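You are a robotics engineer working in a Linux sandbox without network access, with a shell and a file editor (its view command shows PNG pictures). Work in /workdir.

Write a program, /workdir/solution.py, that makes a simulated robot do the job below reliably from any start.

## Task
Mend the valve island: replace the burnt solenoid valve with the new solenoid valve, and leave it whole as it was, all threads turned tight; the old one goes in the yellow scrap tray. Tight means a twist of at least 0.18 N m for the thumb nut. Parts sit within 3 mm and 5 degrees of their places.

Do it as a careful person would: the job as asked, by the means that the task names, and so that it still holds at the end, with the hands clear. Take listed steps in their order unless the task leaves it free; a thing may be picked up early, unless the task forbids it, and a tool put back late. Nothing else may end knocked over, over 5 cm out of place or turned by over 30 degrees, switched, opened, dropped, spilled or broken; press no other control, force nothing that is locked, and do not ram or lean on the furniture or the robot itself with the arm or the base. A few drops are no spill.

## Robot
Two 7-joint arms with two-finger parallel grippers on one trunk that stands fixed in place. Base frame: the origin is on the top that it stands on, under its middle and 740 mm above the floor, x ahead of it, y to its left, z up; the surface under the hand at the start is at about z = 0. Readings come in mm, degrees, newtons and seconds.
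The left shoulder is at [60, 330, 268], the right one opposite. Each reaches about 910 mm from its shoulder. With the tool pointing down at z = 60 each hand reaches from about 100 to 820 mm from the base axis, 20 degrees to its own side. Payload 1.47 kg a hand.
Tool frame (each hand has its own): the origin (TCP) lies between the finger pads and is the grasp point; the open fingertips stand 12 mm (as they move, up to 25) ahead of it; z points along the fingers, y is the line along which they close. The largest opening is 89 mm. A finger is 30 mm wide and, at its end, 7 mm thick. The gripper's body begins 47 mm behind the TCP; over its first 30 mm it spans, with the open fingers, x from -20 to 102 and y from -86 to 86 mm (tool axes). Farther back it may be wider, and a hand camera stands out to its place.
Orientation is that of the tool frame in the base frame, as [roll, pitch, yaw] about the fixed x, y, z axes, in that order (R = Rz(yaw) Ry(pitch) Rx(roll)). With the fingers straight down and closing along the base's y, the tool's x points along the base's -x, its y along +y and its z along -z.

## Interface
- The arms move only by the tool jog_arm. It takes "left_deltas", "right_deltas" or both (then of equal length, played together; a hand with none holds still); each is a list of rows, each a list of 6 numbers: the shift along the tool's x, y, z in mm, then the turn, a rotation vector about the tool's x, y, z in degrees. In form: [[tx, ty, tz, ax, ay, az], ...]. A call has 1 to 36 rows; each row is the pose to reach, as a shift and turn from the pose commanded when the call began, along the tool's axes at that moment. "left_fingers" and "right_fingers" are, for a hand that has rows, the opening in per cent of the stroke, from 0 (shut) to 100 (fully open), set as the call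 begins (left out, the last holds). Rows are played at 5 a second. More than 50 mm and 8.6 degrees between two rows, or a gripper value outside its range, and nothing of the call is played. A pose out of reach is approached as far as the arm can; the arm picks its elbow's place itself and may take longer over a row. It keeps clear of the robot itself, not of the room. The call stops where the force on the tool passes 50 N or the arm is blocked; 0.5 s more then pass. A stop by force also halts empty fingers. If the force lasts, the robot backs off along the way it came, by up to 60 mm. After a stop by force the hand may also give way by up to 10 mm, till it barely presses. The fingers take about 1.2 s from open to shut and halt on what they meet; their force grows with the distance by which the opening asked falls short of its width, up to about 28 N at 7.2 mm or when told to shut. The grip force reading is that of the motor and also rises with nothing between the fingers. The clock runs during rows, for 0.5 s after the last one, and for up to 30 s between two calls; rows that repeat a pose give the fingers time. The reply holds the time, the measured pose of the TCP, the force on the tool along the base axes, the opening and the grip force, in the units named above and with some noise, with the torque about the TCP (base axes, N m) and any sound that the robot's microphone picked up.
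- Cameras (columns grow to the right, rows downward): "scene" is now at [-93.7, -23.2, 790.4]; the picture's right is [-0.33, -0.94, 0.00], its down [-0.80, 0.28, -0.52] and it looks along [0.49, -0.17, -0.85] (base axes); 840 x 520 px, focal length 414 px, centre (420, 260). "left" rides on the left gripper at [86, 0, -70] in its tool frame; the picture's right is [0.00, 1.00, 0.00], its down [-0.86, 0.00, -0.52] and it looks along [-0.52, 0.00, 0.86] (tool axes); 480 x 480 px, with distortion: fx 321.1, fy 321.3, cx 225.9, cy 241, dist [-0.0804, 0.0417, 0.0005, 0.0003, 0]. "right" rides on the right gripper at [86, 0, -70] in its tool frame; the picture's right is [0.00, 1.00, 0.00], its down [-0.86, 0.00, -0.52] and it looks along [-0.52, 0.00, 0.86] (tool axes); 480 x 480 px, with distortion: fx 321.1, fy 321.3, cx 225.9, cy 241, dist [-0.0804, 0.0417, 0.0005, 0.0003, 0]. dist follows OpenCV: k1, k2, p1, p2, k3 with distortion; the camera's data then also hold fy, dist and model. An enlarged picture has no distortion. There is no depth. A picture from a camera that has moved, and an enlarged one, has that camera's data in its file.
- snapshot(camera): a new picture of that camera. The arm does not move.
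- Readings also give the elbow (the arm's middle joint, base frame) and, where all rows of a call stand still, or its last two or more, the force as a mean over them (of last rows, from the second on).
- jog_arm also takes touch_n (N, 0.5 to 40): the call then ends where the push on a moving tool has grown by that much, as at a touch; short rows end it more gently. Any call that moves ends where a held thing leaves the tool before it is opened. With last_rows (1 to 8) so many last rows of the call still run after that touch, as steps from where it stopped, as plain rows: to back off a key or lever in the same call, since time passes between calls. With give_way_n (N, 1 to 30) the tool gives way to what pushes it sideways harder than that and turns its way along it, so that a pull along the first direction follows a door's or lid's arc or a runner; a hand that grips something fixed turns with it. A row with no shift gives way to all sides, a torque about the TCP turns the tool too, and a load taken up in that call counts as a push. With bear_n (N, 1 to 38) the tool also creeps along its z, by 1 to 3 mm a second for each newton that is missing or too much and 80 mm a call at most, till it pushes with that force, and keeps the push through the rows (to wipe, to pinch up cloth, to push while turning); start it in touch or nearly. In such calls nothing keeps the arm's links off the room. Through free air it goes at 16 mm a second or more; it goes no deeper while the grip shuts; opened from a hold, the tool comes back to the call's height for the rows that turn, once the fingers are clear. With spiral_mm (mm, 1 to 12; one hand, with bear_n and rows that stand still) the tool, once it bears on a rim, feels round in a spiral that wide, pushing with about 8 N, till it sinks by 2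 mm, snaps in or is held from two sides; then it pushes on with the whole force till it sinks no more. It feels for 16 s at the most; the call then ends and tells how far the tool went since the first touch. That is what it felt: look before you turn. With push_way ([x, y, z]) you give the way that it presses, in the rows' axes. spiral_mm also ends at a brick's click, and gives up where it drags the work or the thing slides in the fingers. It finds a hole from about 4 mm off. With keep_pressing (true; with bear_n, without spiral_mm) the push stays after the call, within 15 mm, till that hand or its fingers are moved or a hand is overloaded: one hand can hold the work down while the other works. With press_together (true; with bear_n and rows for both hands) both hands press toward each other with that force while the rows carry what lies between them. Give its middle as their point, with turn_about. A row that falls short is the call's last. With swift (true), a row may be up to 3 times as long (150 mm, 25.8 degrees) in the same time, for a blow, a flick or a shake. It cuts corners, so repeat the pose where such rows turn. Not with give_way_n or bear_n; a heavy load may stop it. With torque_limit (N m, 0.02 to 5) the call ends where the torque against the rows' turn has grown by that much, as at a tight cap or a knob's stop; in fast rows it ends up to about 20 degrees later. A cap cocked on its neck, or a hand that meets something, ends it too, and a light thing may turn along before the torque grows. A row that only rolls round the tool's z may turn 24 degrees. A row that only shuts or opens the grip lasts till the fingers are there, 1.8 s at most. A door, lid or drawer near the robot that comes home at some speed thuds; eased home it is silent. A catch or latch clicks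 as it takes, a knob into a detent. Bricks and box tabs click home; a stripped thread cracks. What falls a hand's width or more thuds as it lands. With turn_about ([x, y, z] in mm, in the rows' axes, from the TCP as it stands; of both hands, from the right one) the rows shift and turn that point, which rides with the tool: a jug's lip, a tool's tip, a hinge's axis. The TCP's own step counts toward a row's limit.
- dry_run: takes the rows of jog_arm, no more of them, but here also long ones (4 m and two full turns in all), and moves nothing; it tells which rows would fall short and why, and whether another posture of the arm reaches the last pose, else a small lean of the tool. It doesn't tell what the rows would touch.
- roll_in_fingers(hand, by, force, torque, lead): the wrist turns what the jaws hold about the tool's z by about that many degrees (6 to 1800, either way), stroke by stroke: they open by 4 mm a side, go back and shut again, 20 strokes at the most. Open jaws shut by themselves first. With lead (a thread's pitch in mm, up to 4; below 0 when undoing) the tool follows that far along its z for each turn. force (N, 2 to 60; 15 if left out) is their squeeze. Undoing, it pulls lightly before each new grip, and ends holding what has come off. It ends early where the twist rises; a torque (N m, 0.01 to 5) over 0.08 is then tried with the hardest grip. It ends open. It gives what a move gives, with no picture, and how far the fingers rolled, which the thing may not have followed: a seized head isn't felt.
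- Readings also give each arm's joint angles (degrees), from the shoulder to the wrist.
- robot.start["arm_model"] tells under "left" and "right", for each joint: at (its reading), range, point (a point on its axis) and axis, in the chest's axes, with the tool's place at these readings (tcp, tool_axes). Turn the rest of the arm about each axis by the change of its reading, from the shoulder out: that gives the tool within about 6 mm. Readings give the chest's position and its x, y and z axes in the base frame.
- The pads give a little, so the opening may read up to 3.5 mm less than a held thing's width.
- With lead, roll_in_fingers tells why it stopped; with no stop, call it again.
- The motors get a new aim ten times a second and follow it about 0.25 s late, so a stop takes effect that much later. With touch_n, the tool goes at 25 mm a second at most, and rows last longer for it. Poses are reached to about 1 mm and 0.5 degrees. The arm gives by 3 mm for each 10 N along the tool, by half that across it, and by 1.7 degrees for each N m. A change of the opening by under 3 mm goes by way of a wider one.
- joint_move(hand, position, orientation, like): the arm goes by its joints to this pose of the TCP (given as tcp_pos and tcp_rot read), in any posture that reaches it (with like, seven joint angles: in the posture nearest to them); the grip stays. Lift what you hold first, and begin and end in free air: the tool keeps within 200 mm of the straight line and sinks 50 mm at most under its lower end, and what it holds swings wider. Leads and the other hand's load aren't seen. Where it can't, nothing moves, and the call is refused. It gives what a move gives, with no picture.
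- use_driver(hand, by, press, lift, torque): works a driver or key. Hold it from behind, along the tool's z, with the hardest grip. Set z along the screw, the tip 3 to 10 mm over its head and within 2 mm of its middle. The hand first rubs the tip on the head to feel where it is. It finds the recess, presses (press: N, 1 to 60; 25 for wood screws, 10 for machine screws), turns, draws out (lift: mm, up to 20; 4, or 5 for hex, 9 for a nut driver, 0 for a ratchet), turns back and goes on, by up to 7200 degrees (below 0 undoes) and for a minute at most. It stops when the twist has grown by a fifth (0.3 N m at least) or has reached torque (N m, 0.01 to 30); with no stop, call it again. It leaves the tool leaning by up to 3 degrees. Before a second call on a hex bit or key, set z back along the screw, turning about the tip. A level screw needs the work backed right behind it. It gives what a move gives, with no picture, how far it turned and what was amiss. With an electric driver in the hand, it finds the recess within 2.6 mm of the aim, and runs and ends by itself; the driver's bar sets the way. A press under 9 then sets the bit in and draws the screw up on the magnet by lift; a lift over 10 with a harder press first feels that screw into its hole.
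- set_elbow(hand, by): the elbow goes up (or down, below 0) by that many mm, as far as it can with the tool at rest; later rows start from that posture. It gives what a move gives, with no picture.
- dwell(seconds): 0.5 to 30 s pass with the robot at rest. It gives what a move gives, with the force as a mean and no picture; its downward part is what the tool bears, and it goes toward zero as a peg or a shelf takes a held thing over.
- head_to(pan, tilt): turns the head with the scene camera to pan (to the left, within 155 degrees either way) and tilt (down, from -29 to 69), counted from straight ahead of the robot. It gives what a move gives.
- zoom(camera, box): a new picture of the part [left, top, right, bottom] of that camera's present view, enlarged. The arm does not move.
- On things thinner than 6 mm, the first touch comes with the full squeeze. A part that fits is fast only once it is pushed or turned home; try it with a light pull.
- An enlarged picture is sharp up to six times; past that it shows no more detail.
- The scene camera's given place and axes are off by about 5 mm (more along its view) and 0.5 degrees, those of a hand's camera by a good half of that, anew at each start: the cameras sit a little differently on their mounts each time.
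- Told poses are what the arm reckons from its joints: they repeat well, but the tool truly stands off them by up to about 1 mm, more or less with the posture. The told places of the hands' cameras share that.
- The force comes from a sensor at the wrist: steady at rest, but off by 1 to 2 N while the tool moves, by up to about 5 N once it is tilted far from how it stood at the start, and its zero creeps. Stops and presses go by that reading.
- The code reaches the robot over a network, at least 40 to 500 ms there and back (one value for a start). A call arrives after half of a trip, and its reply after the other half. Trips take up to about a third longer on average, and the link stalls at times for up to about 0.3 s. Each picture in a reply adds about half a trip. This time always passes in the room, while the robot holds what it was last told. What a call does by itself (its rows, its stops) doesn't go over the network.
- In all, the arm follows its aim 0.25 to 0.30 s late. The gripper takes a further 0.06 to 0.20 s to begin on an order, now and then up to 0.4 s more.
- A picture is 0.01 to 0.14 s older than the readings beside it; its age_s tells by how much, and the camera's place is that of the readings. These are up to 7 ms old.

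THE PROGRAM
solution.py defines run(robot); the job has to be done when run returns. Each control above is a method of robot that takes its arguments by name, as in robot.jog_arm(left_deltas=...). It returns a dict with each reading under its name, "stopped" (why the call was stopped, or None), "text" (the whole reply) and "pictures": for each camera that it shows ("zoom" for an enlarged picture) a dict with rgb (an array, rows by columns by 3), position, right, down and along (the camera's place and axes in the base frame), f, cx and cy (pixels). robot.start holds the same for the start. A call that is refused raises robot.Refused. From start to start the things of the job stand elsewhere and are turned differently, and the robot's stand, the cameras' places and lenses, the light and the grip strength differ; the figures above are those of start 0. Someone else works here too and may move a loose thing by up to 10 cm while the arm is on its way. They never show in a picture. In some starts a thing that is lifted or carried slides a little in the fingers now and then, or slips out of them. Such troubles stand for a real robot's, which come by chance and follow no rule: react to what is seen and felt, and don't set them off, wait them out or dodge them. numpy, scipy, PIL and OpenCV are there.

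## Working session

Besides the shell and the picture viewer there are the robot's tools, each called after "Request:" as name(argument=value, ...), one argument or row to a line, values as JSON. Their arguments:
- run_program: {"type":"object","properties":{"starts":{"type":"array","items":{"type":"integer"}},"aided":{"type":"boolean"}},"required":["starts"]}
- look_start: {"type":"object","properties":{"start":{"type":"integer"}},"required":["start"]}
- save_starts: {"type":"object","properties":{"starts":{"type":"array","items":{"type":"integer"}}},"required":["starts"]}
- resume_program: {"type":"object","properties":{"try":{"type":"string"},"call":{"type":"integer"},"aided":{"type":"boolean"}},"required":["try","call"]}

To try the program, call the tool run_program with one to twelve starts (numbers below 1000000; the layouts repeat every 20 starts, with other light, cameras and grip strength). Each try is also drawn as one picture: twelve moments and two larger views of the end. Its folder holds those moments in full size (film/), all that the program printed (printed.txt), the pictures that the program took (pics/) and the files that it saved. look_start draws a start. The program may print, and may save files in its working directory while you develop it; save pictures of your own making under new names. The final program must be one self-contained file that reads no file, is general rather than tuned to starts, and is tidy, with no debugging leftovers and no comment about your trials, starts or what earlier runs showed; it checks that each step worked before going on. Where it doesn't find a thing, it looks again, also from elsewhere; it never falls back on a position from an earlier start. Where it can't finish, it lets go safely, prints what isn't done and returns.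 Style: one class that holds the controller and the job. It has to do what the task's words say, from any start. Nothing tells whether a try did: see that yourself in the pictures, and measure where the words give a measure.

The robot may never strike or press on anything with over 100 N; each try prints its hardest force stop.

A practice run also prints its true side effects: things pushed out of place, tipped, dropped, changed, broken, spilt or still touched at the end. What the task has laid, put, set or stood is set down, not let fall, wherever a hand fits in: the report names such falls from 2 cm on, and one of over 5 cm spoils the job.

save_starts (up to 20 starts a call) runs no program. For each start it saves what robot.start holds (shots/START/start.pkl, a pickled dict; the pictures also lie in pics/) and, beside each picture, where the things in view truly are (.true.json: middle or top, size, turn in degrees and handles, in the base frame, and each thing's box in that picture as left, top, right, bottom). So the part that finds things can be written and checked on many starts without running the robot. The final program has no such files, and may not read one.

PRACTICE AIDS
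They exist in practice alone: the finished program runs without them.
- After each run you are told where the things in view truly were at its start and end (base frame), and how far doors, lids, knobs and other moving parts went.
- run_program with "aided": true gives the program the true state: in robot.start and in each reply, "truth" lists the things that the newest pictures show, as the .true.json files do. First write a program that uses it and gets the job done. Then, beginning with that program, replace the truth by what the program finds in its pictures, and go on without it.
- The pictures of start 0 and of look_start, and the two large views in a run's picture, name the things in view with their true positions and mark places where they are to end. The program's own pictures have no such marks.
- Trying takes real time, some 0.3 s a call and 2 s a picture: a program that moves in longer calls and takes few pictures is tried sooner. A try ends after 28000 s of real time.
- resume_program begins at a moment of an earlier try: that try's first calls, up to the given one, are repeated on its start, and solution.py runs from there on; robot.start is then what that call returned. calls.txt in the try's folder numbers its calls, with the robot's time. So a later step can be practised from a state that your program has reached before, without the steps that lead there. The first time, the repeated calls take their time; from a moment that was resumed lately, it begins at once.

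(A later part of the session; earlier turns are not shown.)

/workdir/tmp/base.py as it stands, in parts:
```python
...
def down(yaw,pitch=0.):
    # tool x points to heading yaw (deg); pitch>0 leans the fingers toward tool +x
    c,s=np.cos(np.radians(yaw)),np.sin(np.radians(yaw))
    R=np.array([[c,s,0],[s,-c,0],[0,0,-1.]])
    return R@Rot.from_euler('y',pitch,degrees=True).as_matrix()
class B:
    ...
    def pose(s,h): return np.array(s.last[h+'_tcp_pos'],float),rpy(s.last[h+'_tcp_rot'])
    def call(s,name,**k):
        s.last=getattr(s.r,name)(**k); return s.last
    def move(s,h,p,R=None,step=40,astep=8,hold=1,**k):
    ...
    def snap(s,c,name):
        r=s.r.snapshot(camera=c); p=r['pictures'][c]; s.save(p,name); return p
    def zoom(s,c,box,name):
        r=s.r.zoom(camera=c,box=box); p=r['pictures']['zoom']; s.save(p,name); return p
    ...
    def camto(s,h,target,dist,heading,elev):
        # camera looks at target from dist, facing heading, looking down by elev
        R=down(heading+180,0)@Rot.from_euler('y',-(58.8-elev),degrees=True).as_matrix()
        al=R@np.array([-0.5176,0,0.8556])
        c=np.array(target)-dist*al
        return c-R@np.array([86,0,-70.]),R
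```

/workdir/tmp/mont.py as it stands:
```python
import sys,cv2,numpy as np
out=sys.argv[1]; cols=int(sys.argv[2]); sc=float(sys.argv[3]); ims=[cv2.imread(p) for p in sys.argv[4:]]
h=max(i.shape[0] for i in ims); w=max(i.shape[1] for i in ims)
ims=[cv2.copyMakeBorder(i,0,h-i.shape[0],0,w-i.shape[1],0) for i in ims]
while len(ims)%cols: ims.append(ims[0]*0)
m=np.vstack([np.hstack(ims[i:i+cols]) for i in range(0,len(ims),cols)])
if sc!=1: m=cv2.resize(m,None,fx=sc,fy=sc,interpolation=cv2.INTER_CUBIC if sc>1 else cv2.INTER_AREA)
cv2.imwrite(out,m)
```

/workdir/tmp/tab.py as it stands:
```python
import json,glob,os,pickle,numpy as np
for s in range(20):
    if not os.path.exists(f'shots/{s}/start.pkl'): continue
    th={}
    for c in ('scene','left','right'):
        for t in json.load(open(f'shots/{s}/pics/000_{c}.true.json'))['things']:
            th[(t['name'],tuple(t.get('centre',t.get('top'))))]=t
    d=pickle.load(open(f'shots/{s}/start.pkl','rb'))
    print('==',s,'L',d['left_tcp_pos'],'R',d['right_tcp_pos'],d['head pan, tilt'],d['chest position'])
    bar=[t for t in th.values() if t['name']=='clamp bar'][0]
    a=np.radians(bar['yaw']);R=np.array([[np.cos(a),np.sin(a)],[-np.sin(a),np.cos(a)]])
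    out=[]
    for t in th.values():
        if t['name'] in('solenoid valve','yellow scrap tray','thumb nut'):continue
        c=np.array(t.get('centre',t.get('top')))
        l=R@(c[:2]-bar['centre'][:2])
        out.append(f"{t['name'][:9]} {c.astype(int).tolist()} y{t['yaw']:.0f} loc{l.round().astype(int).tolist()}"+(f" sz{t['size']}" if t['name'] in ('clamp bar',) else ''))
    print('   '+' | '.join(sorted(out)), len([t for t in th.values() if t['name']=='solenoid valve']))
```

View /workdir/tmp/a.png

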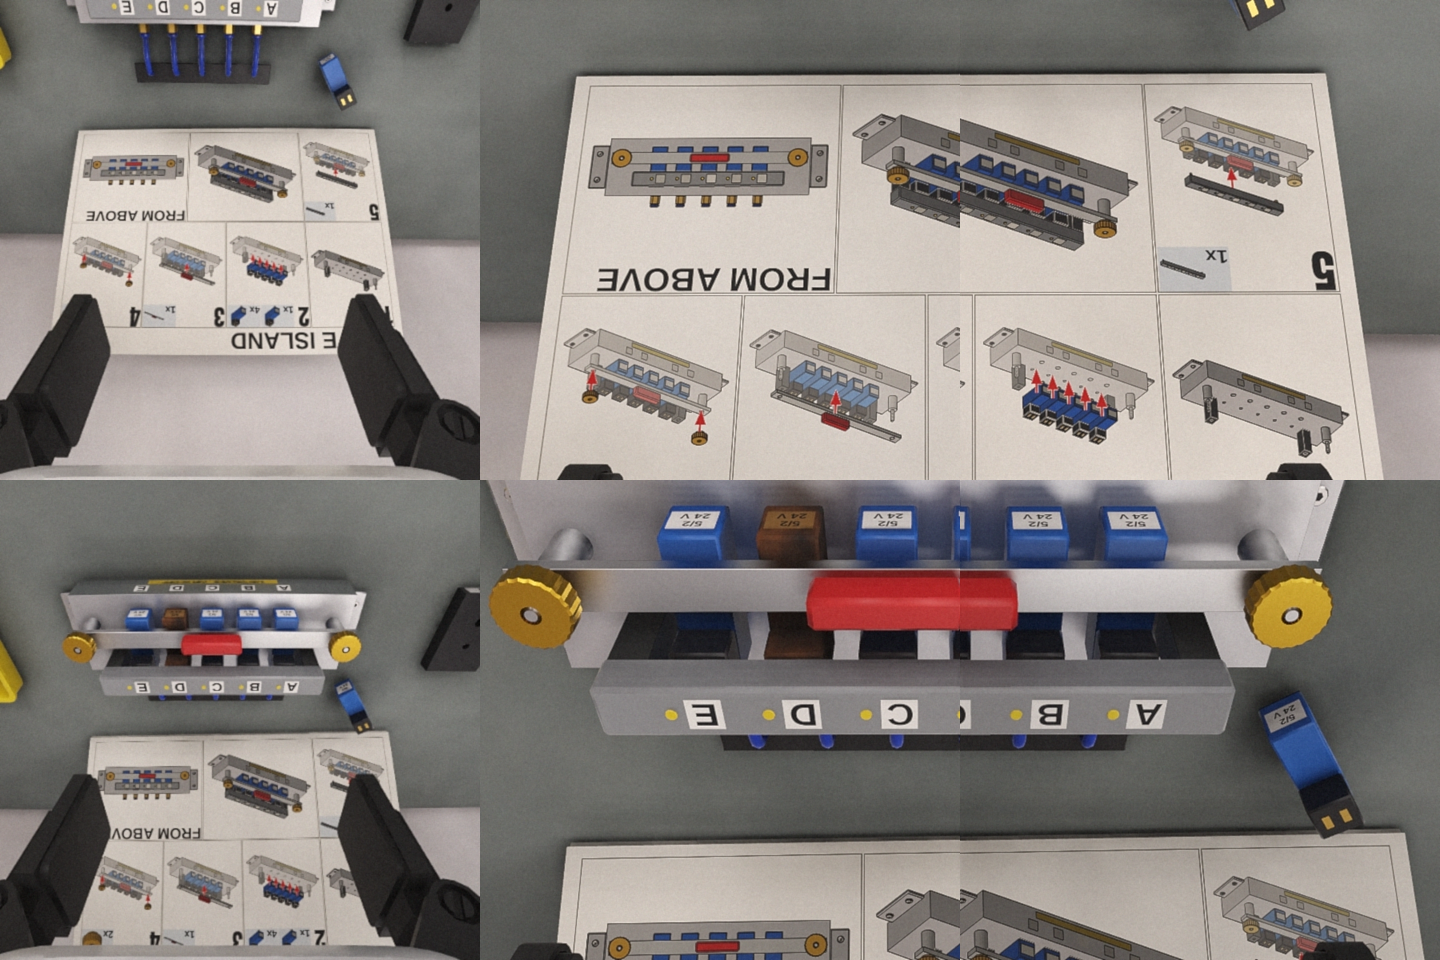

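```bash
cd /workdir; cat tmp/base.py > solution.py; cat >> solution.py <<'E'
def proj(p,X):
    d=np.array(X,float)-p['position']; x=d@p['right']/(d@p['along']); y=d@p['down']/(d@p['along'])
    if 'dist' in p:
        k1,k2=p['dist'][:2]; r=x*x+y*y; g=1+k1*r+k2*r*r; x*=g;y*=g
    return np.array([p['cx']+p['f']*x,p['cy']+p['f']*y])
def run(robot):
    b=B(robot)
    p,R=b.camto('left',[485,79,133],420,46,45)
    b.move('left',p,R)
    for n,(u,v) in dict(p1=(348,270),p2=(268,265),p3=(188,265),p4=(108,265),p5=(335,170),p6=(245,175),p7=(135,170)).items():
        w=48 if n<'p6' else 56
        b.zoom('left',[u-w,v-w,u+w,v+w],n)
    b.move('left',[330,150,380],down(180))
    O=np.array([310,-143,0.]); ex=np.array([1,-1,0])/2**.5; ey=np.array([1,1,0])/2**.5; ez=np.array([0,0,1.])
    def look(h,name,t,dist,head,el,zs):
        T=O+t[0]*ex+t[1]*ey+t[2]*ez
        p,R=b.camto(h,T,dist,head,el)
        b.move(h,p,R)
        if 'short' in b.last['text'] or 'clear' in b.last['text']: print(b.last['text'][:600])
        pic=b.snap(h,name)
        for i,(q,w) in enumerate(zs):
            u,v=proj(pic,O+q[0]*ex+q[1]*ey+q[2]*ez)
            u=np.clip(u,w,480-w);v=np.clip(v,w,480-w)
            b.zoom(h,[int(u-w),int(v-w),int(u+w),int(v+w)],f'{name}_{i}')
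    look('left','e1',(-100,10,50),230,-45,45,[((-100,10,50),90)])
    look('left','e2',(-270,22,10),230,-45,70,[((-270,22,10),90)])
    b.move('left',[300,250,380],down(180))
    look('right','f1',(0,-20,30),260,45,35,[((-40,-30,20),70),((40,-30,20),70),((100,0,50),70)])
E
```

```text
(no output)
```

Request:
run_program(
  starts=[0],
)

```text
start 0: the program ran to its end; ended at 19 s after 21 calls; force stops 0; side effects: none; picture: runs/003_start0/film.png
truly, at the start (base frame, mm): clamp bar middle [310.0, -143.0, 69.0], turned -45.0 degrees; solenoid valve middle [273.0, -89.0, 50.0], turned -45.0 degrees; solenoid valve middle [296.0, -112.0, 50.0], turned -45.0 degrees; solenoid valve middle [318.0, -134.0, 50.0], turned -45.0 degrees; new solenoid valve middle [271.0, 51.0, 25.0], turned -10.0 degrees; solenoid valve middle [363.0, -180.0, 50.0], turned -45.0 degrees; thumb nut middle [231.0, -64.0, 72.0], turned -45.0 degrees; thumb nut middle [389.0, -222.0, 72.0], turned -45.0 degrees; contact bridge middle [330.0, -122.0, 78.0], turned -45.0 degrees; burnt solenoid valve middle [341.0, -157.0, 50.0], turned -45.0 degrees; yellow scrap tray top [537.0, -340.0, 4.0], turned -45.0 degrees; leaflet middle [485.0, 79.0, 133.0], turned -44.0 degrees; scrap tray middle [537.0, -340.0, 15.0], turned -45.0 degrees; valve holder middle [134.0, 64.0, 8.0], turned -45.0 degrees
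truly, at the end (base frame, mm): clamp bar middle [310.0, -143.0, 69.0], turned -45.0 degrees; solenoid valve middle [273.0, -89.0, 50.0], turned -45.0 degrees; solenoid valve middle [296.0, -112.0, 50.0], turned -45.0 degrees; solenoid valve middle [318.0, -134.0, 50.0], turned -45.0 degrees; new solenoid valve middle [271.0, 51.0, 25.0], turned -10.0 degrees; solenoid valve middle [363.0, -180.0, 50.0], turned -45.0 degrees; thumb nut middle [231.0, -64.0, 72.0], turned -45.0 degrees; thumb nut middle [389.0, -222.0, 72.0], turned -45.0 degrees; contact bridge middle [330.0, -122.0, 78.0], turned -45.0 degrees; burnt solenoid valve middle [341.0, -157.0, 50.0], turned -45.0 degrees; yellow scrap tray top [537.0, -340.0, 4.0], turned -45.0 degrees; scrap tray middle [537.0, -340.0, 15.0], turned -45.0 degrees; valve holder middle [134.0, 64.0, 8.0], turned -45.0 degrees; leaflet middle [485.0, 79.0, 133.0], turned -44.0 degrees
move left [348.4 -62.4 382.7] -> [348.2, -62.5, 382.9] [-179.8, 13.9, -134.0] F [0.0, -0.1, -0.3] op 88.7 None [43.3, 5.8, 18.7, 85.2, -15.1, 93.4, -72.4] []
p1 (480, 480, 3) 1547.8 -358.9 96.9
p2 (480, 480, 3) 1590.2 29.3 119.8
p3 (480, 480, 3) 1591.6 429.9 119.9
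p4 (480, 480, 3) 1549.1 818.5 121.6
p5 (480, 480, 3) 1543.7 -295.0 588.9
p6 (480, 480, 3) 1354.0 158.0 522.1
p7 (480, 480, 3) 1330.2 624.8 540.9
move left [330 150 380] -> [329.9, 149.8, 380.5] [-179.7, -0.2, 180.0] F [0.3, -0.2, 0.2] op 88.7 None [38.3, -28.7, -3.5, 118.7, -1.3, 89.9, -144.8] []
move left [202.3 -21.1 165.2] -> [202.3, -20.2, 164.1] [179.9, 13.4, 135.0] F [0.3, 0.0, 0.1] op 88.7 None [57.0, -21.3, 13.5, 152.8, -1.4, 35.8, -153.8] []
e1 (480, 480, 3) 321.1 225.9 241.0
e1_0 (480, 480, 3) 846.1 247.8 232.0
move left [129.1  69.  140.8] -> [128.8, 69.4, 140.8] [179.9, -10.9, 134.8] F [0.0, -0.2, 0.1] op 88.7 None [62.9, -25.3, 8.6, 154.7, 9.5, 60.7, -160.2] []
e2 (480, 480, 3) 321.1 225.9 241.0
e2_0 (480, 480, 3) 845.7 245.2 242.7
move left [300 250 380] -> [300.2, 251.0, 379.5] [180.0, 0.0, -179.7] F [0.2, 0.0, -0.1] op 88.7 None [37.0, -43.3, -10.8, 127.2, -7.4, 95.6, -151.4] []
move right [ 220.9 -232.1  149.9] -> [246.7, -252.6, 172.6] [178.9, 21.1, -141.0] F [-0.1, -0.5, -0.3] op 88.7 None [-15.3, -96.4, 24.1, 180.6, 41.9, 84.4, 125.3] []
clock: 17.5
left_tcp_pos: [299.9, 250.6, 379.2]
left_tcp_rot: [179.9, 0.0, -179.8]
left_ft_force: [0.1, -0.4, 0.1]
left_ft_torque: [0.06, 0.03, 0.0]
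left_opening: 88.7
left_grip_force: 0.1
left_joint angles: [37.0, -43.3, -10.7, 127.2, -7.5, 95.6, -151.4]
left_elbow: [-65.1, 436.1, 516.8]
right_tcp_pos: [246.7, -252.6, 172.6]
right_tcp_rot: [178.9, 21.1, -141.0]
right_ft_force: [-0.1, -0.5, -0.3]
right_ft_torque: [0.06, -0.02, 0.02]
right_opening: 88.7
right_grip_force: 0.1
right_joint angles: [-15.3, -96.4, 24.1, 180.6, 41.9, 84.4, 125.3]
right_elbow: [-220.1, -231.0, 283.0]
right hand out of
f1 (480, 480, 3) 321.1 225.9 241.0
f1_0 (480, 480, 3) 1068.9 -80.6 376.9
f1_1 (480, 480, 3) 1087.6 243.0 350.1
f1_2 (480, 480, 3) 1080.8 462.6 164.4
```

```bash
cd /workdir/runs/003_start0; python3 -c "
import cv2
for n in 'p1 p2 p3 p4 p5 p6 p7 e1_0 e2_0 f1 f1_0 f1_1 f1_2'.split():
    cv2.imwrite('r_'+n+'.png',cv2.imread(n+'.png')[::-1,::-1])
"; python3 ../../tmp/mont.py ../../tmp/a.png 3 1 r_p1.png r_p2.png r_p3.png r_p5.png r_p6.png r_p7.png;  python3 ../../tmp/mont.py ../../tmp/b.png 3 1 r_e1_0.png r_e2_0.png r_f1.png r_f1_2.png r_f1_1.png r_f1_0.png
```

```text
(no output)
```

View /workdir/tmp/a.png

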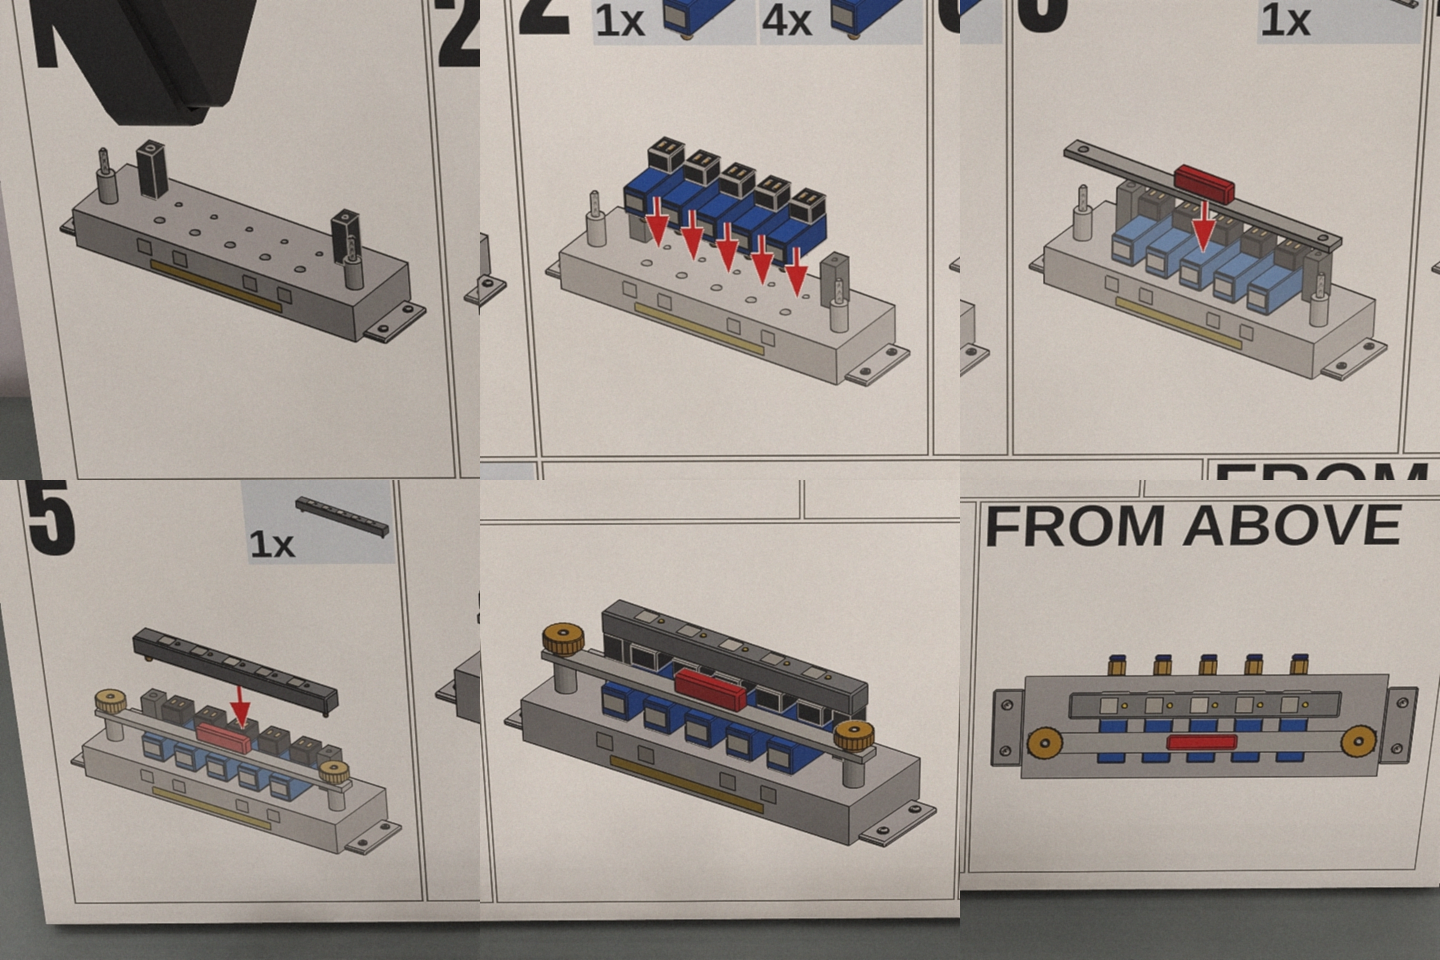

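View /workdir/tmp/b.png

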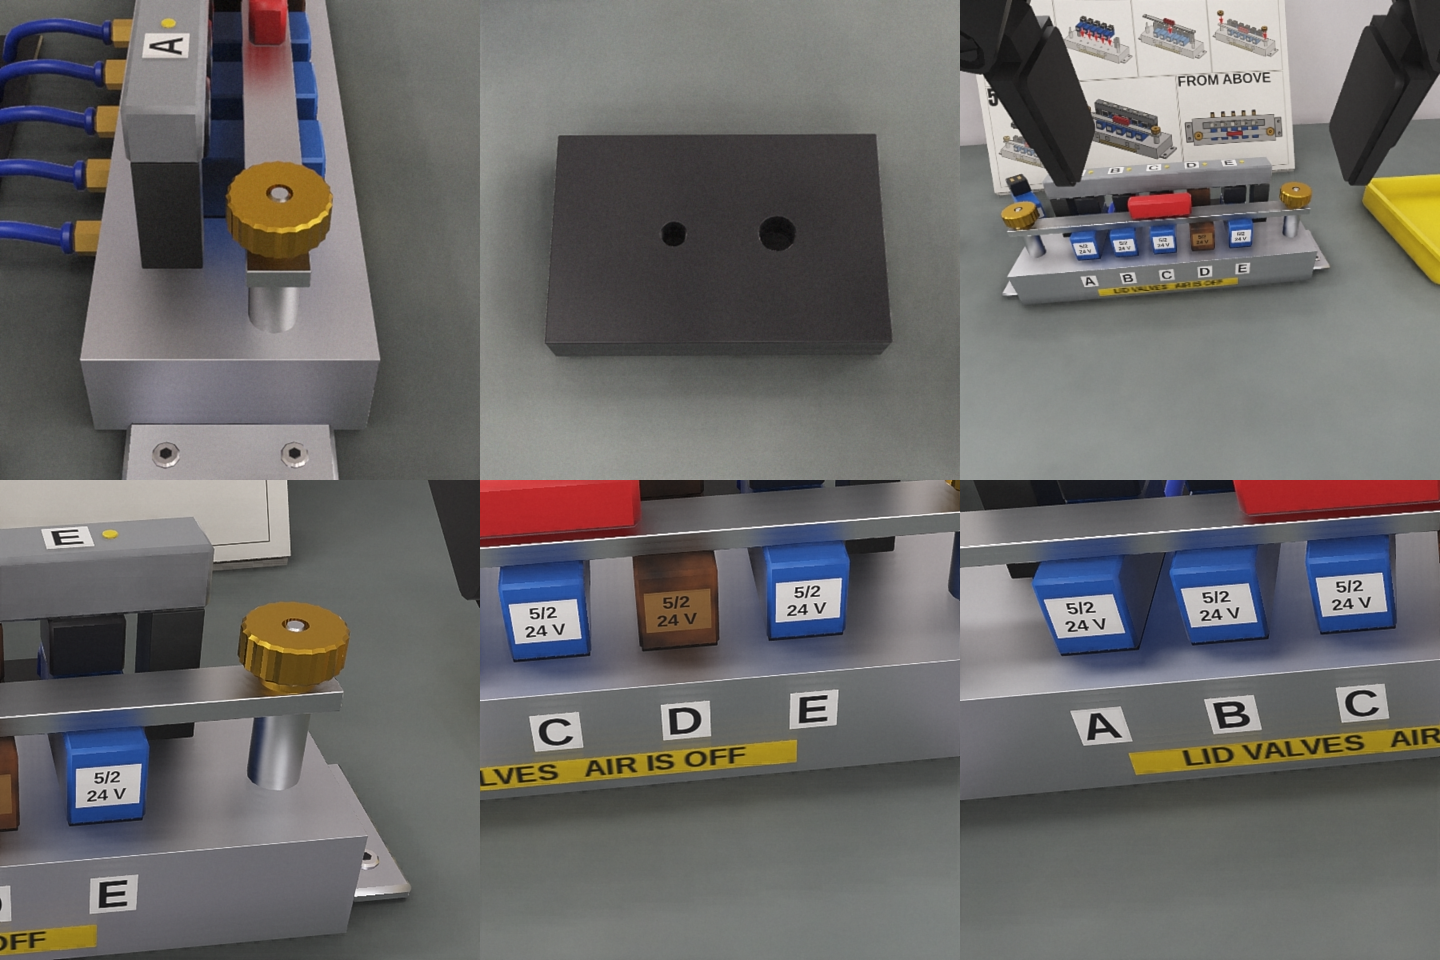

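```bash
cd /workdir
cat > tmp/kin.py <<'E'
import numpy as np,pickle
from scipy.spatial.transform import Rotation as Rot
d=pickle.load(open('shots/0/start.pkl','rb'))
def fk(m,q):
    R=np.eye(3);t=np.zeros(3);pts=[];axs=[]
    for p,a,q0,qq in zip(m['point'],m['axis'],m['at'],q):
        p=np.array(p);a=np.array(a)/np.linalg.norm(a)
        pts.append(R@p+t);axs.append(R@a)
        Ri=Rot.from_rotvec(a*np.radians(qq-q0)).as_matrix()
        t=t+R@(p-Ri@p);R=R@Ri
    return R@np.array(m['tcp'])+t,R@np.array(m['tool_axes']).T,np.array(pts),np.array(axs)
np.set_printoptions(precision=2,suppress=True)
for h in('left','right'):
    print(*fk(d['arm_model'][h],np.zeros(7)),sep='\n')
for s in (1,2,7,12,9):
    e=pickle.load(open(f'shots/{s}/start.pkl','rb'))
    for h in('left','right'):
        print(s,h,e[h+'_joint angles'],fk(d['arm_model'][h],e[h+'_joint angles'])[0]+e['chest position']-e[h+'_tcp_pos'])
E
python3 tmp/kin.py; grep -n "out of" -A3 runs/003_start0/printed.txt | head; python3 tmp/mont.py tmp/a.png 2 0.8 shots/7/pics/000_scene.png shots/12/pics/000_scene.png shots/9/pics/000_scene.png shots/18/pics/000_scene.png
```

```text
[-41.   329.9  882.33]
[[-1.  0. -0.]
 [-0. -1.  0.]
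 [-0.  0.  1.]]
[[ 60.   330.     0.  ]
 [ 60.   330.     0.  ]
 [ 60.   330.03 293.04]
 [112.47 329.99 293.04]
 [ 34.99 330.   635.55]
 [ 34.99 330.   635.55]
 [-41.06 329.92 732.53]]
[[ 0.  0. -1.]
 [-0.  1.  0.]
 [-0.  0. -1.]
 [-0.  1. -0.]
 [ 0. -0. -1.]
 [-0.  1. -0.]
 [ 0. -0. -1.]]
[ -40.75 -330.13  882.38]
[[-1.  0.  0.]
 [-0. -1. -0.]
 [ 0. -0.  1.]]
[[  60.   -330.      0.  ]
 [  60.   -330.      0.  ]
 [  60.06 -330.03  293.04]
 [ 112.6  -329.98  293.07]
 [  35.18 -330.07  635.54]
 [  35.18 -330.07  635.54]
 [ -40.82 -330.08  732.58]]
[[ 0.  0.  1.]
 [ 0.  1.  0.]
 [ 0. -0.  1.]
 [-0.  1.  0.]
 [ 0. -0.  1.]
 [-0.  1.  0.]
 [ 0. -0.  1.]]
1 left [25.4, 5.9, 12.9, 99.3, -1.4, 75.0, -141.4] [ 0.52  1.01 -0.44]
1 right [-64.6, -24.6, 29.0, 118.6, 11.7, 83.3, 140.9] [0.45 0.92 0.29]
2 left [37.4, -9.4, 2.8, 111.2, 0.4, 78.2, -140.0] [ 0.02 -0.27 -0.3 ]
2 right [75.6, -51.8, -44.4, 119.6, -34.0, 100.5, -142.6] [0.42 0.4  0.08]
7 left [44.9, 5.5, 5.1, 99.7, -0.5, 74.8, -129.9] [ 0.5   0.58 -0.47]
7 right [-70.1, -22.2, 43.0, 116.1, 15.2, 80.8, 148.2] [ 0.13 -0.   -0.11]
12 left [-35.6, -34.3, 19.9, 133.8, 11.3, 79.1, 158.9] [ 0.23 -0.1  -0.15]
12 right [41.4, 1.8, 6.1, 102.9, -0.2, 75.4, -132.4] [-0.01 -0.51 -0.73]
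9 left [11.3, 10.5, 18.4, 84.2, -3.3, 85.9, -150.3] [ 0.    0.83 -0.26]
9 right [-66.1, -11.0, 44.6, 115.7, 8.1, 72.3, 155.6] [ 0.12 -0.28  0.06]
35:right hand out of
36-f1 (480, 480, 3) 321.1 225.9 241.0
37-f1_0 (480, 480, 3) 1068.9 -80.6 376.9
38-f1_1 (480, 480, 3) 1087.6 243.0 350.1
```

View /workdir/tmp/a.png

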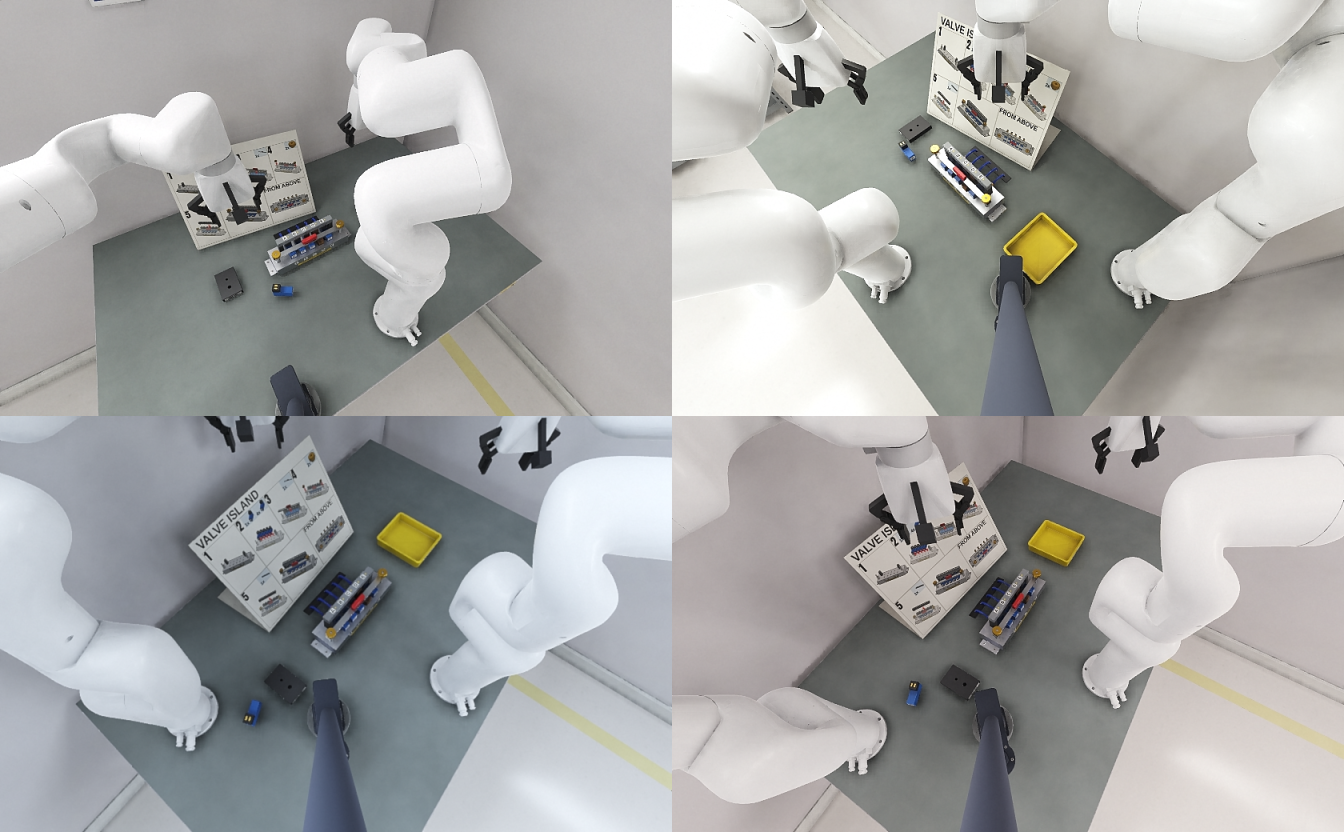

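```bash
cd /workdir; cat tmp/base.py > solution.py; cat >> solution.py <<'E'
def proj(p,X):
    d=np.array(X,float)-p['position']; x=d@p['right']/(d@p['along']); y=d@p['down']/(d@p['along'])
    if 'dist' in p:
        k1,k2=p['dist'][:2]; r=x*x+y*y; g=1+k1*r+k2*r*r; x*=g;y*=g
    return np.array([p['cx']+p['f']*x,p['cy']+p['f']*y])
def run(robot):
    b=B(robot)
    # right hand in the air, left camera looks at it level
    P=np.array([400,-330,330.])
    b.move('right',P,down(-60))
    p,R=b.camto('left',P+[0,0,30],330,-60,10)
    b.move('left',p,R)
    for f in (100,30,0):
        b.move('right',P,down(-60),f=f,hold=8)
        pic=b.snap('left',f'g{f}')
        u,v=proj(pic,P+[0,0,30]);w=85
        b.zoom('left',[int(u-w),int(v-w),int(u+w),int(v+w)],f'g{f}z')
        pickle.dump(b.pose('right'),open(f'g{f}_pose.pkl','wb'))
        b.snap('right',f'own{f}')
    b.move('right',P,down(-150),f=30,hold=8)
    pic=b.snap('left',f'gs')
    u,v=proj(pic,P+[0,0,60]);w=130
    b.zoom('left',[int(u-w),int(v-w),int(u+w),int(v+w)],f'gsz')
    pickle.dump(b.pose('right'),open(f'gs_pose.pkl','wb'))
    b.move('left',[300,200,380],down(180))
    Q=np.array([400,-420,45.])
    b.move('right',Q,down(180))
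    for f in (100,70,45,30,20,0):
        b.move('right',Q-[0,0,10],down(180),f=f,hold=8)
        r=b.move('right',Q-[0,0,40],down(180),step=1,hold=0,touch_n=3)
        print(r['text'][-300:] if f==100 else '')
        r=b.call('dwell',seconds=0.5);print(f,r['right_tcp_pos'],r['right_ft_force'],r['right_opening'],r['right_grip_force'])
        b.move('right',Q-[0,0,10],down(180))
E
```

```text
(no output)
```

Request:
run_program(
  starts=[0],
)

```text
start 0: the program ran to its end; ended at 81 s after 43 calls; force stops 0; side effects: none; picture: runs/004_start0/film.png
truly, at the start (base frame, mm): clamp bar middle [310.0, -143.0, 69.0], turned -45.0 degrees; solenoid valve middle [273.0, -89.0, 50.0], turned -45.0 degrees; solenoid valve middle [296.0, -112.0, 50.0], turned -45.0 degrees; solenoid valve middle [318.0, -134.0, 50.0], turned -45.0 degrees; new solenoid valve middle [271.0, 51.0, 25.0], turned -10.0 degrees; solenoid valve middle [363.0, -180.0, 50.0], turned -45.0 degrees; thumb nut middle [231.0, -64.0, 72.0], turned -45.0 degrees; thumb nut middle [389.0, -222.0, 72.0], turned -45.0 degrees; contact bridge middle [330.0, -122.0, 78.0], turned -45.0 degrees; burnt solenoid valve middle [341.0, -157.0, 50.0], turned -45.0 degrees; yellow scrap tray top [537.0, -340.0, 4.0], turned -45.0 degrees; leaflet middle [485.0, 79.0, 133.0], turned -44.0 degrees; scrap tray middle [537.0, -340.0, 15.0], turned -45.0 degrees; valve holder middle [134.0, 64.0, 8.0], turned -45.0 degrees
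truly, at the end (base frame, mm): clamp bar middle [310.0, -143.0, 69.0], turned -45.0 degrees; solenoid valve middle [273.0, -89.0, 50.0], turned -45.0 degrees; solenoid valve middle [296.0, -112.0, 50.0], turned -45.0 degrees; solenoid valve middle [318.0, -134.0, 50.0], turned -45.0 degrees; new solenoid valve middle [271.0, 51.0, 25.0], turned -10.0 degrees; solenoid valve middle [363.0, -180.0, 50.0], turned -45.0 degrees; thumb nut middle [231.0, -64.0, 72.0], turned -45.0 degrees; thumb nut middle [389.0, -222.0, 72.0], turned -45.0 degrees; contact bridge middle [330.0, -122.0, 78.0], turned -45.0 degrees; burnt solenoid valve middle [341.0, -157.0, 50.0], turned -45.0 degrees; yellow scrap tray top [537.0, -340.0, 4.0], turned -45.0 degrees; scrap tray middle [537.0, -340.0, 15.0], turned -45.0 degrees; leaflet middle [485.0, 79.0, 133.0], turned -44.0 degrees; valve holder middle [134.0, 64.0, 8.0], turned -45.0 degrees
 F [-0.2, 0.0, 0.4] op 40.3 stopped in row 13 (right hand): the force on the tool changed by as much as was asked; the commanded pose now lies on the row's line, as far along as the tool got [-57.1, 5.3, 40.7, 153.2, -8.6, 23.1, 171.3] []

45 [400.6, -420.5, 24.0] [0.1, -0.1, 0.2] 40.3 0.1
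move right [ 400. -420.   35.] -> [399.9, -419.9, 34.9] [179.9, 0.0, 179.6] F [-0.2, 0.1, -0.4] op 40.3 None [-57.5, 2.2, 42.1, 153.4, -3.3, 25.0, 167.9] []
move right [ 400. -420.   35.] -> [399.9, -419.9, 34.8] [179.9, 0.0, -179.9] F [-0.1, -0.2, -0.3] op 26.4 None [-57.5, 2.2, 42.1, 153.4, -3.3, 25.0, 167.4] []
move right [ 400. -420.    5.] -> [399.8, -419.9, 25.2] [179.9, 0.0, -179.9] F [-0.3, -0.6, 0.2] op 26.4 stopped in row 12 (right hand): the force on the tool changed by as much as was asked; the commanded pose now lies on the row's line, as far along as the tool got [-57.0, 4.8, 40.7, 153.4, -7.8, 23.2, 170.6] []

30 [399.7, -419.8, 25.2] [-0.1, -0.4, 0.2] 26.4 0.1
move right [ 400. -420.   35.] -> [400.3, -420.4, 35.2] [179.9, 0.0, -179.9] F [-0.1, -0.2, -0.1] op 26.4 None [-57.3, 2.2, 41.8, 153.3, -3.2, 25.1, 167.3] []
move right [ 400. -420.   35.] -> [399.4, -419.7, 34.0] [-179.6, -0.2, -179.9] F [0.1, 0.0, -0.2] op 17.1 None [-57.0, 2.3, 41.7, 153.5, -4.6, 25.0, 168.6] []
move right [ 400. -420.    5.] -> [399.6, -420.5, 25.3] [-179.6, -0.1, -179.9] F [0.2, 0.1, -0.1] op 17.1 stopped in row 11 (right hand): the force on the tool changed by as much as was asked; the commanded pose now lies on the row's line, as far along as the tool got [-56.6, 4.7, 40.4, 153.3, -8.8, 23.3, 171.7] []

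20 [399.6, -420.4, 25.3] [0.3, -0.1, -0.1] 17.1 0.1
move right [ 400. -420.   35.] -> [399.9, -419.4, 34.8] [179.7, 0.3, 179.8] F [0.2, -0.1, -0.3] op 17.1 None [-57.2, 2.1, 41.8, 153.6, -2.5, 24.6, 167.0] []
move right [ 400. -420.   35.] -> [399.8, -420.3, 35.6] [-179.8, 0.1, 179.8] F [0.1, -0.1, 0.0] op 0.0 None [-57.1, 1.8, 41.7, 153.6, -3.3, 24.9, 167.8] []
move right [ 400. -420.    5.] -> [400.2, -420.6, 24.5] [-179.8, 0.1, 179.8] F [0.3, 0.1, 0.3] op 0.0 stopped in row 14 (right hand): the force on the tool changed by as much as was asked; the commanded pose now lies on the row's line, as far along as the tool got [-56.5, 5.0, 40.1, 153.4, -8.7, 22.8, 171.7] []

0 [400.1, -420.7, 24.5] [0.0, 0.4, 0.3] 0.0 20.0
move right [ 400. -420.   35.] -> [399.8, -419.3, 34.6] [-180.0, -0.3, -179.7] F [-0.1, -0.1, -0.2] op 0.0 None [-56.7, 2.4, 41.4, 153.1, -4.0, 25.4, 167.9] []
```

```bash
cd /workdir/runs/004_start0; grep -E "^[0-9]+ \[" printed.txt; head -8 printed.txt | cut -c1-200; python3 -c "
import cv2
for n in 'g100z g30z g0z gsz own30 own0'.split():
    cv2.imwrite('r_'+n+'.png',cv2.imread(n+'.png')[::-1,::-1])
"; python3 ../../tmp/mont.py ../../tmp/a.png 3 1 r_g100z.png r_g30z.png r_g0z.png r_gsz.png own30.png own0.png
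```

```text
100 [400.5, -420.2, 12.5] [0.0, -0.3, 0.4] 88.4 0.3
70 [399.6, -420.2, 20.4] [0.2, -0.3, 0.3] 62.3 0.1
45 [400.6, -420.5, 24.0] [0.1, -0.1, 0.2] 40.3 0.1
30 [399.7, -419.8, 25.2] [-0.1, -0.4, 0.2] 26.4 0.1
20 [399.6, -420.4, 25.3] [0.3, -0.1, -0.1] 17.1 0.1
0 [400.1, -420.7, 24.5] [0.0, 0.4, 0.3] 0.0 20.0
move right [ 400. -330.  330.] -> [399.9, -330.3, 330.0] [-179.8, 0.0, -60.1] F [0.0, -0.3, -0.5] op 88.7 None [-29.7, -30.0, 22.5, 125.7, 11.2, 82.3, 48.7] []
move left [ 292.2 -143.3  436.1] -> [292.0, -142.8, 436.4] [-179.6, 48.8, 120.6] F [0.3, 0.0, 0.0] op 88.7 None [60.3, -21.7, 3.7, 127.2, -4.3, 25.9, -172.2] []
move right [ 400. -330.  330.] -> [400.2, -329.6, 330.0] [179.8, -0.4, -59.7] F [0.0, 0.0, -0.1] op 88.7 None [-29.6, -29.9, 22.8, 125.6, 10.8, 82.4, 48.7] []
g100 (480, 480, 3) 321.1 225.9 241.0
g100z (480, 480, 3) 896.6 248.3 240.1
own100 (480, 480, 3) 321.1 225.9 241.0
move right [ 400. -330.  330.] -> [400.0, -329.9, 330.1] [180.0, 0.3, -60.1] F [0.0, 0.0, -0.1] op 26.4 None [-29.7, -29.7, 22.5, 125.5, 11.2, 82.6, 48.7] []
g30 (480, 480, 3) 321.1 225.9 241.0
```

View /workdir/tmp/a.png

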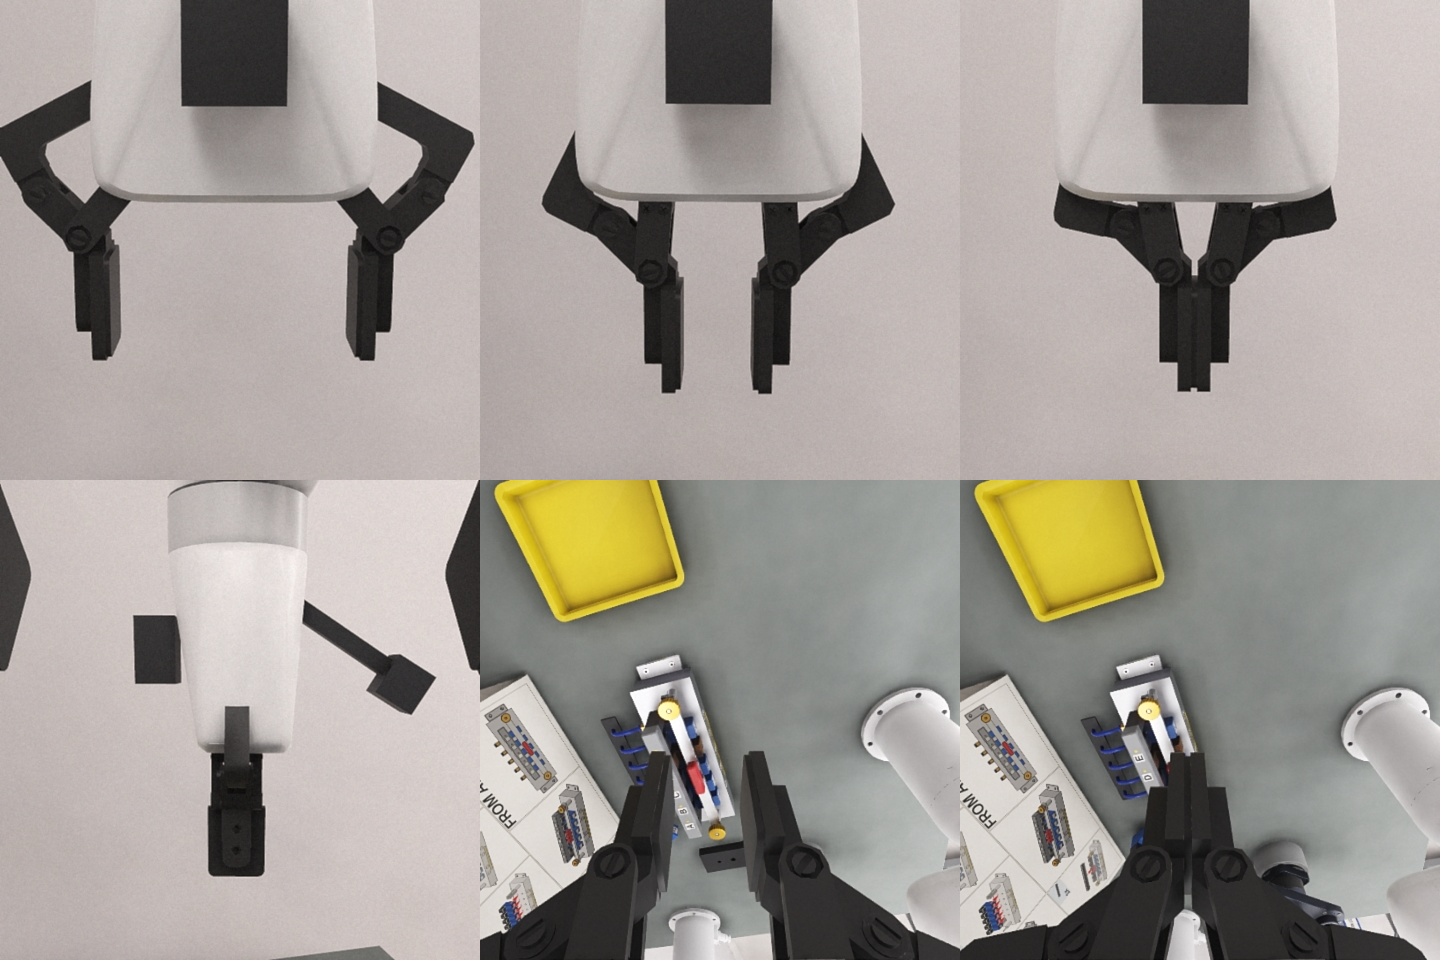

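```bash
cd /workdir
cat > tmp/base2.py <<'E'
import numpy as np, cv2, pickle, json
from scipy.spatial.transform import Rotation as Rot
np.set_printoptions(precision=2,suppress=True)
def rpy(a): return Rot.from_euler('xyz',a,degrees=True).as_matrix()
def down(yaw,pitch=0.):
    c,s=np.cos(np.radians(yaw)),np.sin(np.radians(yaw))
    R=np.array([[c,s,0],[s,-c,0],[0,0,-1.]])
    return R@Rot.from_euler('y',pitch,degrees=True).as_matrix()
def proj(p,X):
    d=np.array(X,float)-p['position']; x=d@p['right']/(d@p['along']); y=d@p['down']/(d@p['along'])
    if 'dist' in p:
        k1,k2=p['dist'][:2]; r=x*x+y*y; g=1+k1*r+k2*r*r; x*=g;y*=g
    return np.array([p['cx']+p['f']*x,p['cy']+p['f']*y])
class B:
    def __init__(s,robot,O=(309.6,-142.9),yaw=-45):
        s.r=robot; s.last=robot.start; s.cmd={h:s.pose(h) for h in('left','right')}
        s.O=np.r_[O,0]; s.yaw=yaw; s.RI=Rot.from_euler('z',yaw,degrees=True).as_matrix(); s.log=open('log.txt','w',buffering=1); s.n=0
    def W(s,*q): return s.O+s.RI@np.array(q,float)
    def L(s,p): return s.RI.T@(np.array(p,float)-s.O)
    def pose(s,h): return np.array(s.last[h+'_tcp_pos'],float),rpy(s.last[h+'_tcp_rot'])
    def call(s,name,**k):
        s.last=getattr(s.r,name)(**k); s.n+=1
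        s.log.write(f'#{s.n} {name} { {a:b for a,b in k.items() if "deltas" not in a} }\n'+s.last['text']+'\n')
        return s.last
    def extra(s):
        return ' | '.join(l for l in s.last['text'].split('\n') if not l.startswith(('left_','right_','clock','chest','head')) and 'allow a turn' not in l)
    def show(s,h,tag=''):
        r=s.last;p,R=s.pose(h)
        print(f'#{s.n}',tag,s.L(p).round(1),np.round(np.array(r[h+'_tcp_rot'])-[0,0,s.yaw],1),'F',(s.RI.T@r[h+'_ft_force']).round(1),'T',(s.RI.T@r[h+'_ft_torque']).round(2),'op',r[h+'_opening'],r[h+'_grip_force'],s.extra()[:260])
    def move(s,h,p=None,R=None,step=40,astep=8,hold=1,tag=None,**k):
        p0,R0=s.cmd[h]
        if R is None:R=R0
        if p is None:p=p0
        p=np.array(p,float)
        d=R0.T@(p-p0); rv=Rot.from_matrix(R0.T@R).as_rotvec(degrees=True)
        n=int(max(1,np.ceil(np.linalg.norm(d)/step),np.ceil(np.linalg.norm(rv)/astep)))
        rows=[list(np.r_[d,rv]*min(1,(i+1)/n)) for i in range(n+hold)]
        if 'f' in k: k[h+'_fingers']=k.pop('f')
        r=s.call('jog_arm',**{h+'_deltas':rows},**k)
        s.cmd[h]=(p,R)
        if r['stopped'] or 'bear_n' in k or 'give_way_n' in k or np.linalg.norm(s.pose(h)[0]-p)>8: s.cmd[h]=s.pose(h)
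        if tag is not None or r['stopped']: s.show(h,tag)
        return r
    def go(s,h,q,yaw=None,**k): return s.move(h,s.W(*q),None if yaw is None else down(yaw+s.yaw),**k)
    def sync(s,h): s.cmd[h]=s.pose(h)
    def snap(s,c,name):
        r=s.call('snapshot',camera=c); p=r['pictures'][c]; s.save(p,name,c); return p
    def zoom(s,c,box,name):
        r=s.call('zoom',camera=c,box=box); p=r['pictures']['zoom']; s.save(p,name,c); return p
    def save(s,p,name,c):
        p=dict(p); p['truth']=s.last.get('truth')
        if c!='scene': p['tool']=s.pose(c)
        cv2.imwrite(name+'.png',p['rgb'][:,:,::-1]); pickle.dump(p,open(name+'.pkl','wb'))
    def camto(s,h,target,dist,heading,elev):
        R=down(heading+180,0)@Rot.from_euler('y',-(58.8-elev),degrees=True).as_matrix()
        al=R@np.array([-0.5176,0,0.8556])
        c=np.array(target)-dist*al
        return c-R@np.array([86,0,-70.]),R
    def zoomat(s,c,X,w,name):
        p,R=s.pose(c)
        cam=dict(position=p+R@[86,0,-70],right=R@[0,1,0],down=R@[-.8556,0,-.5176],along=R@[-.5176,0,.8556],f=321,cx=226,cy=241,dist=[-.08,.04])
        u,v=proj(cam,X);u=np.clip(u,w,480-w);v=np.clip(v,w,480-w)
        return s.zoom(c,[int(u-w),int(v-w),int(u+w),int(v+w)],name)
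E
cat tmp/base2.py > solution.py; cat >> solution.py <<'E'
def run(robot):
    b=B(robot); h='right'
    p,R=b.camto('left',b.W(-60,20,80),300,-45-20,30)
    b.move('left',p,R,tag='L')
    b.go(h,(0,30,200),180,f=36,tag='above')
    for i in range(3): b.move(h,tag='still')
    for i in range(3): b.go(h,(0,30+0.3*(i+1),200),tag='+.3')
    for i in range(2): b.call('dwell',seconds=.5);b.show(h,'dwell')
    b.go(h,(0,30,125),tag='pre')
    b.go(h,(0,30,106.5),touch_n=4,tag='down')
    b.move(h,f=0,hold=5,tag='grip')
    b.snap(h,'br_grip'); b.zoomat('left',b.W(0,30,90),90,'br_grip_side')
    for z in (108,110,112,114,117,120,125): b.go(h,(0,30,z),hold=2,tag='pull')
    b.go(h,(0,30,150),tag='up')
    b.snap(h,'br_up'); b.zoomat('left',b.W(-60,30,100),90,'br_up_side'); b.zoomat('left',b.W(-88,30,90),40,'br_up_side2')
    b.go(h,(0,-90,150),tag='out')
    b.go(h,(0,-90,52),tag='low')
    b.go(h,(0,-90,36),step=1,touch_n=2,tag='set')
    b.move(h,f=45,hold=5,tag='open')
    b.go(h,(0,-90,150),tag='out')
    b.snap(h,'br_down')
    print([t for t in b.last['truth'] if 'bridge' in t['name']])
E
```

```text
(no output)
```

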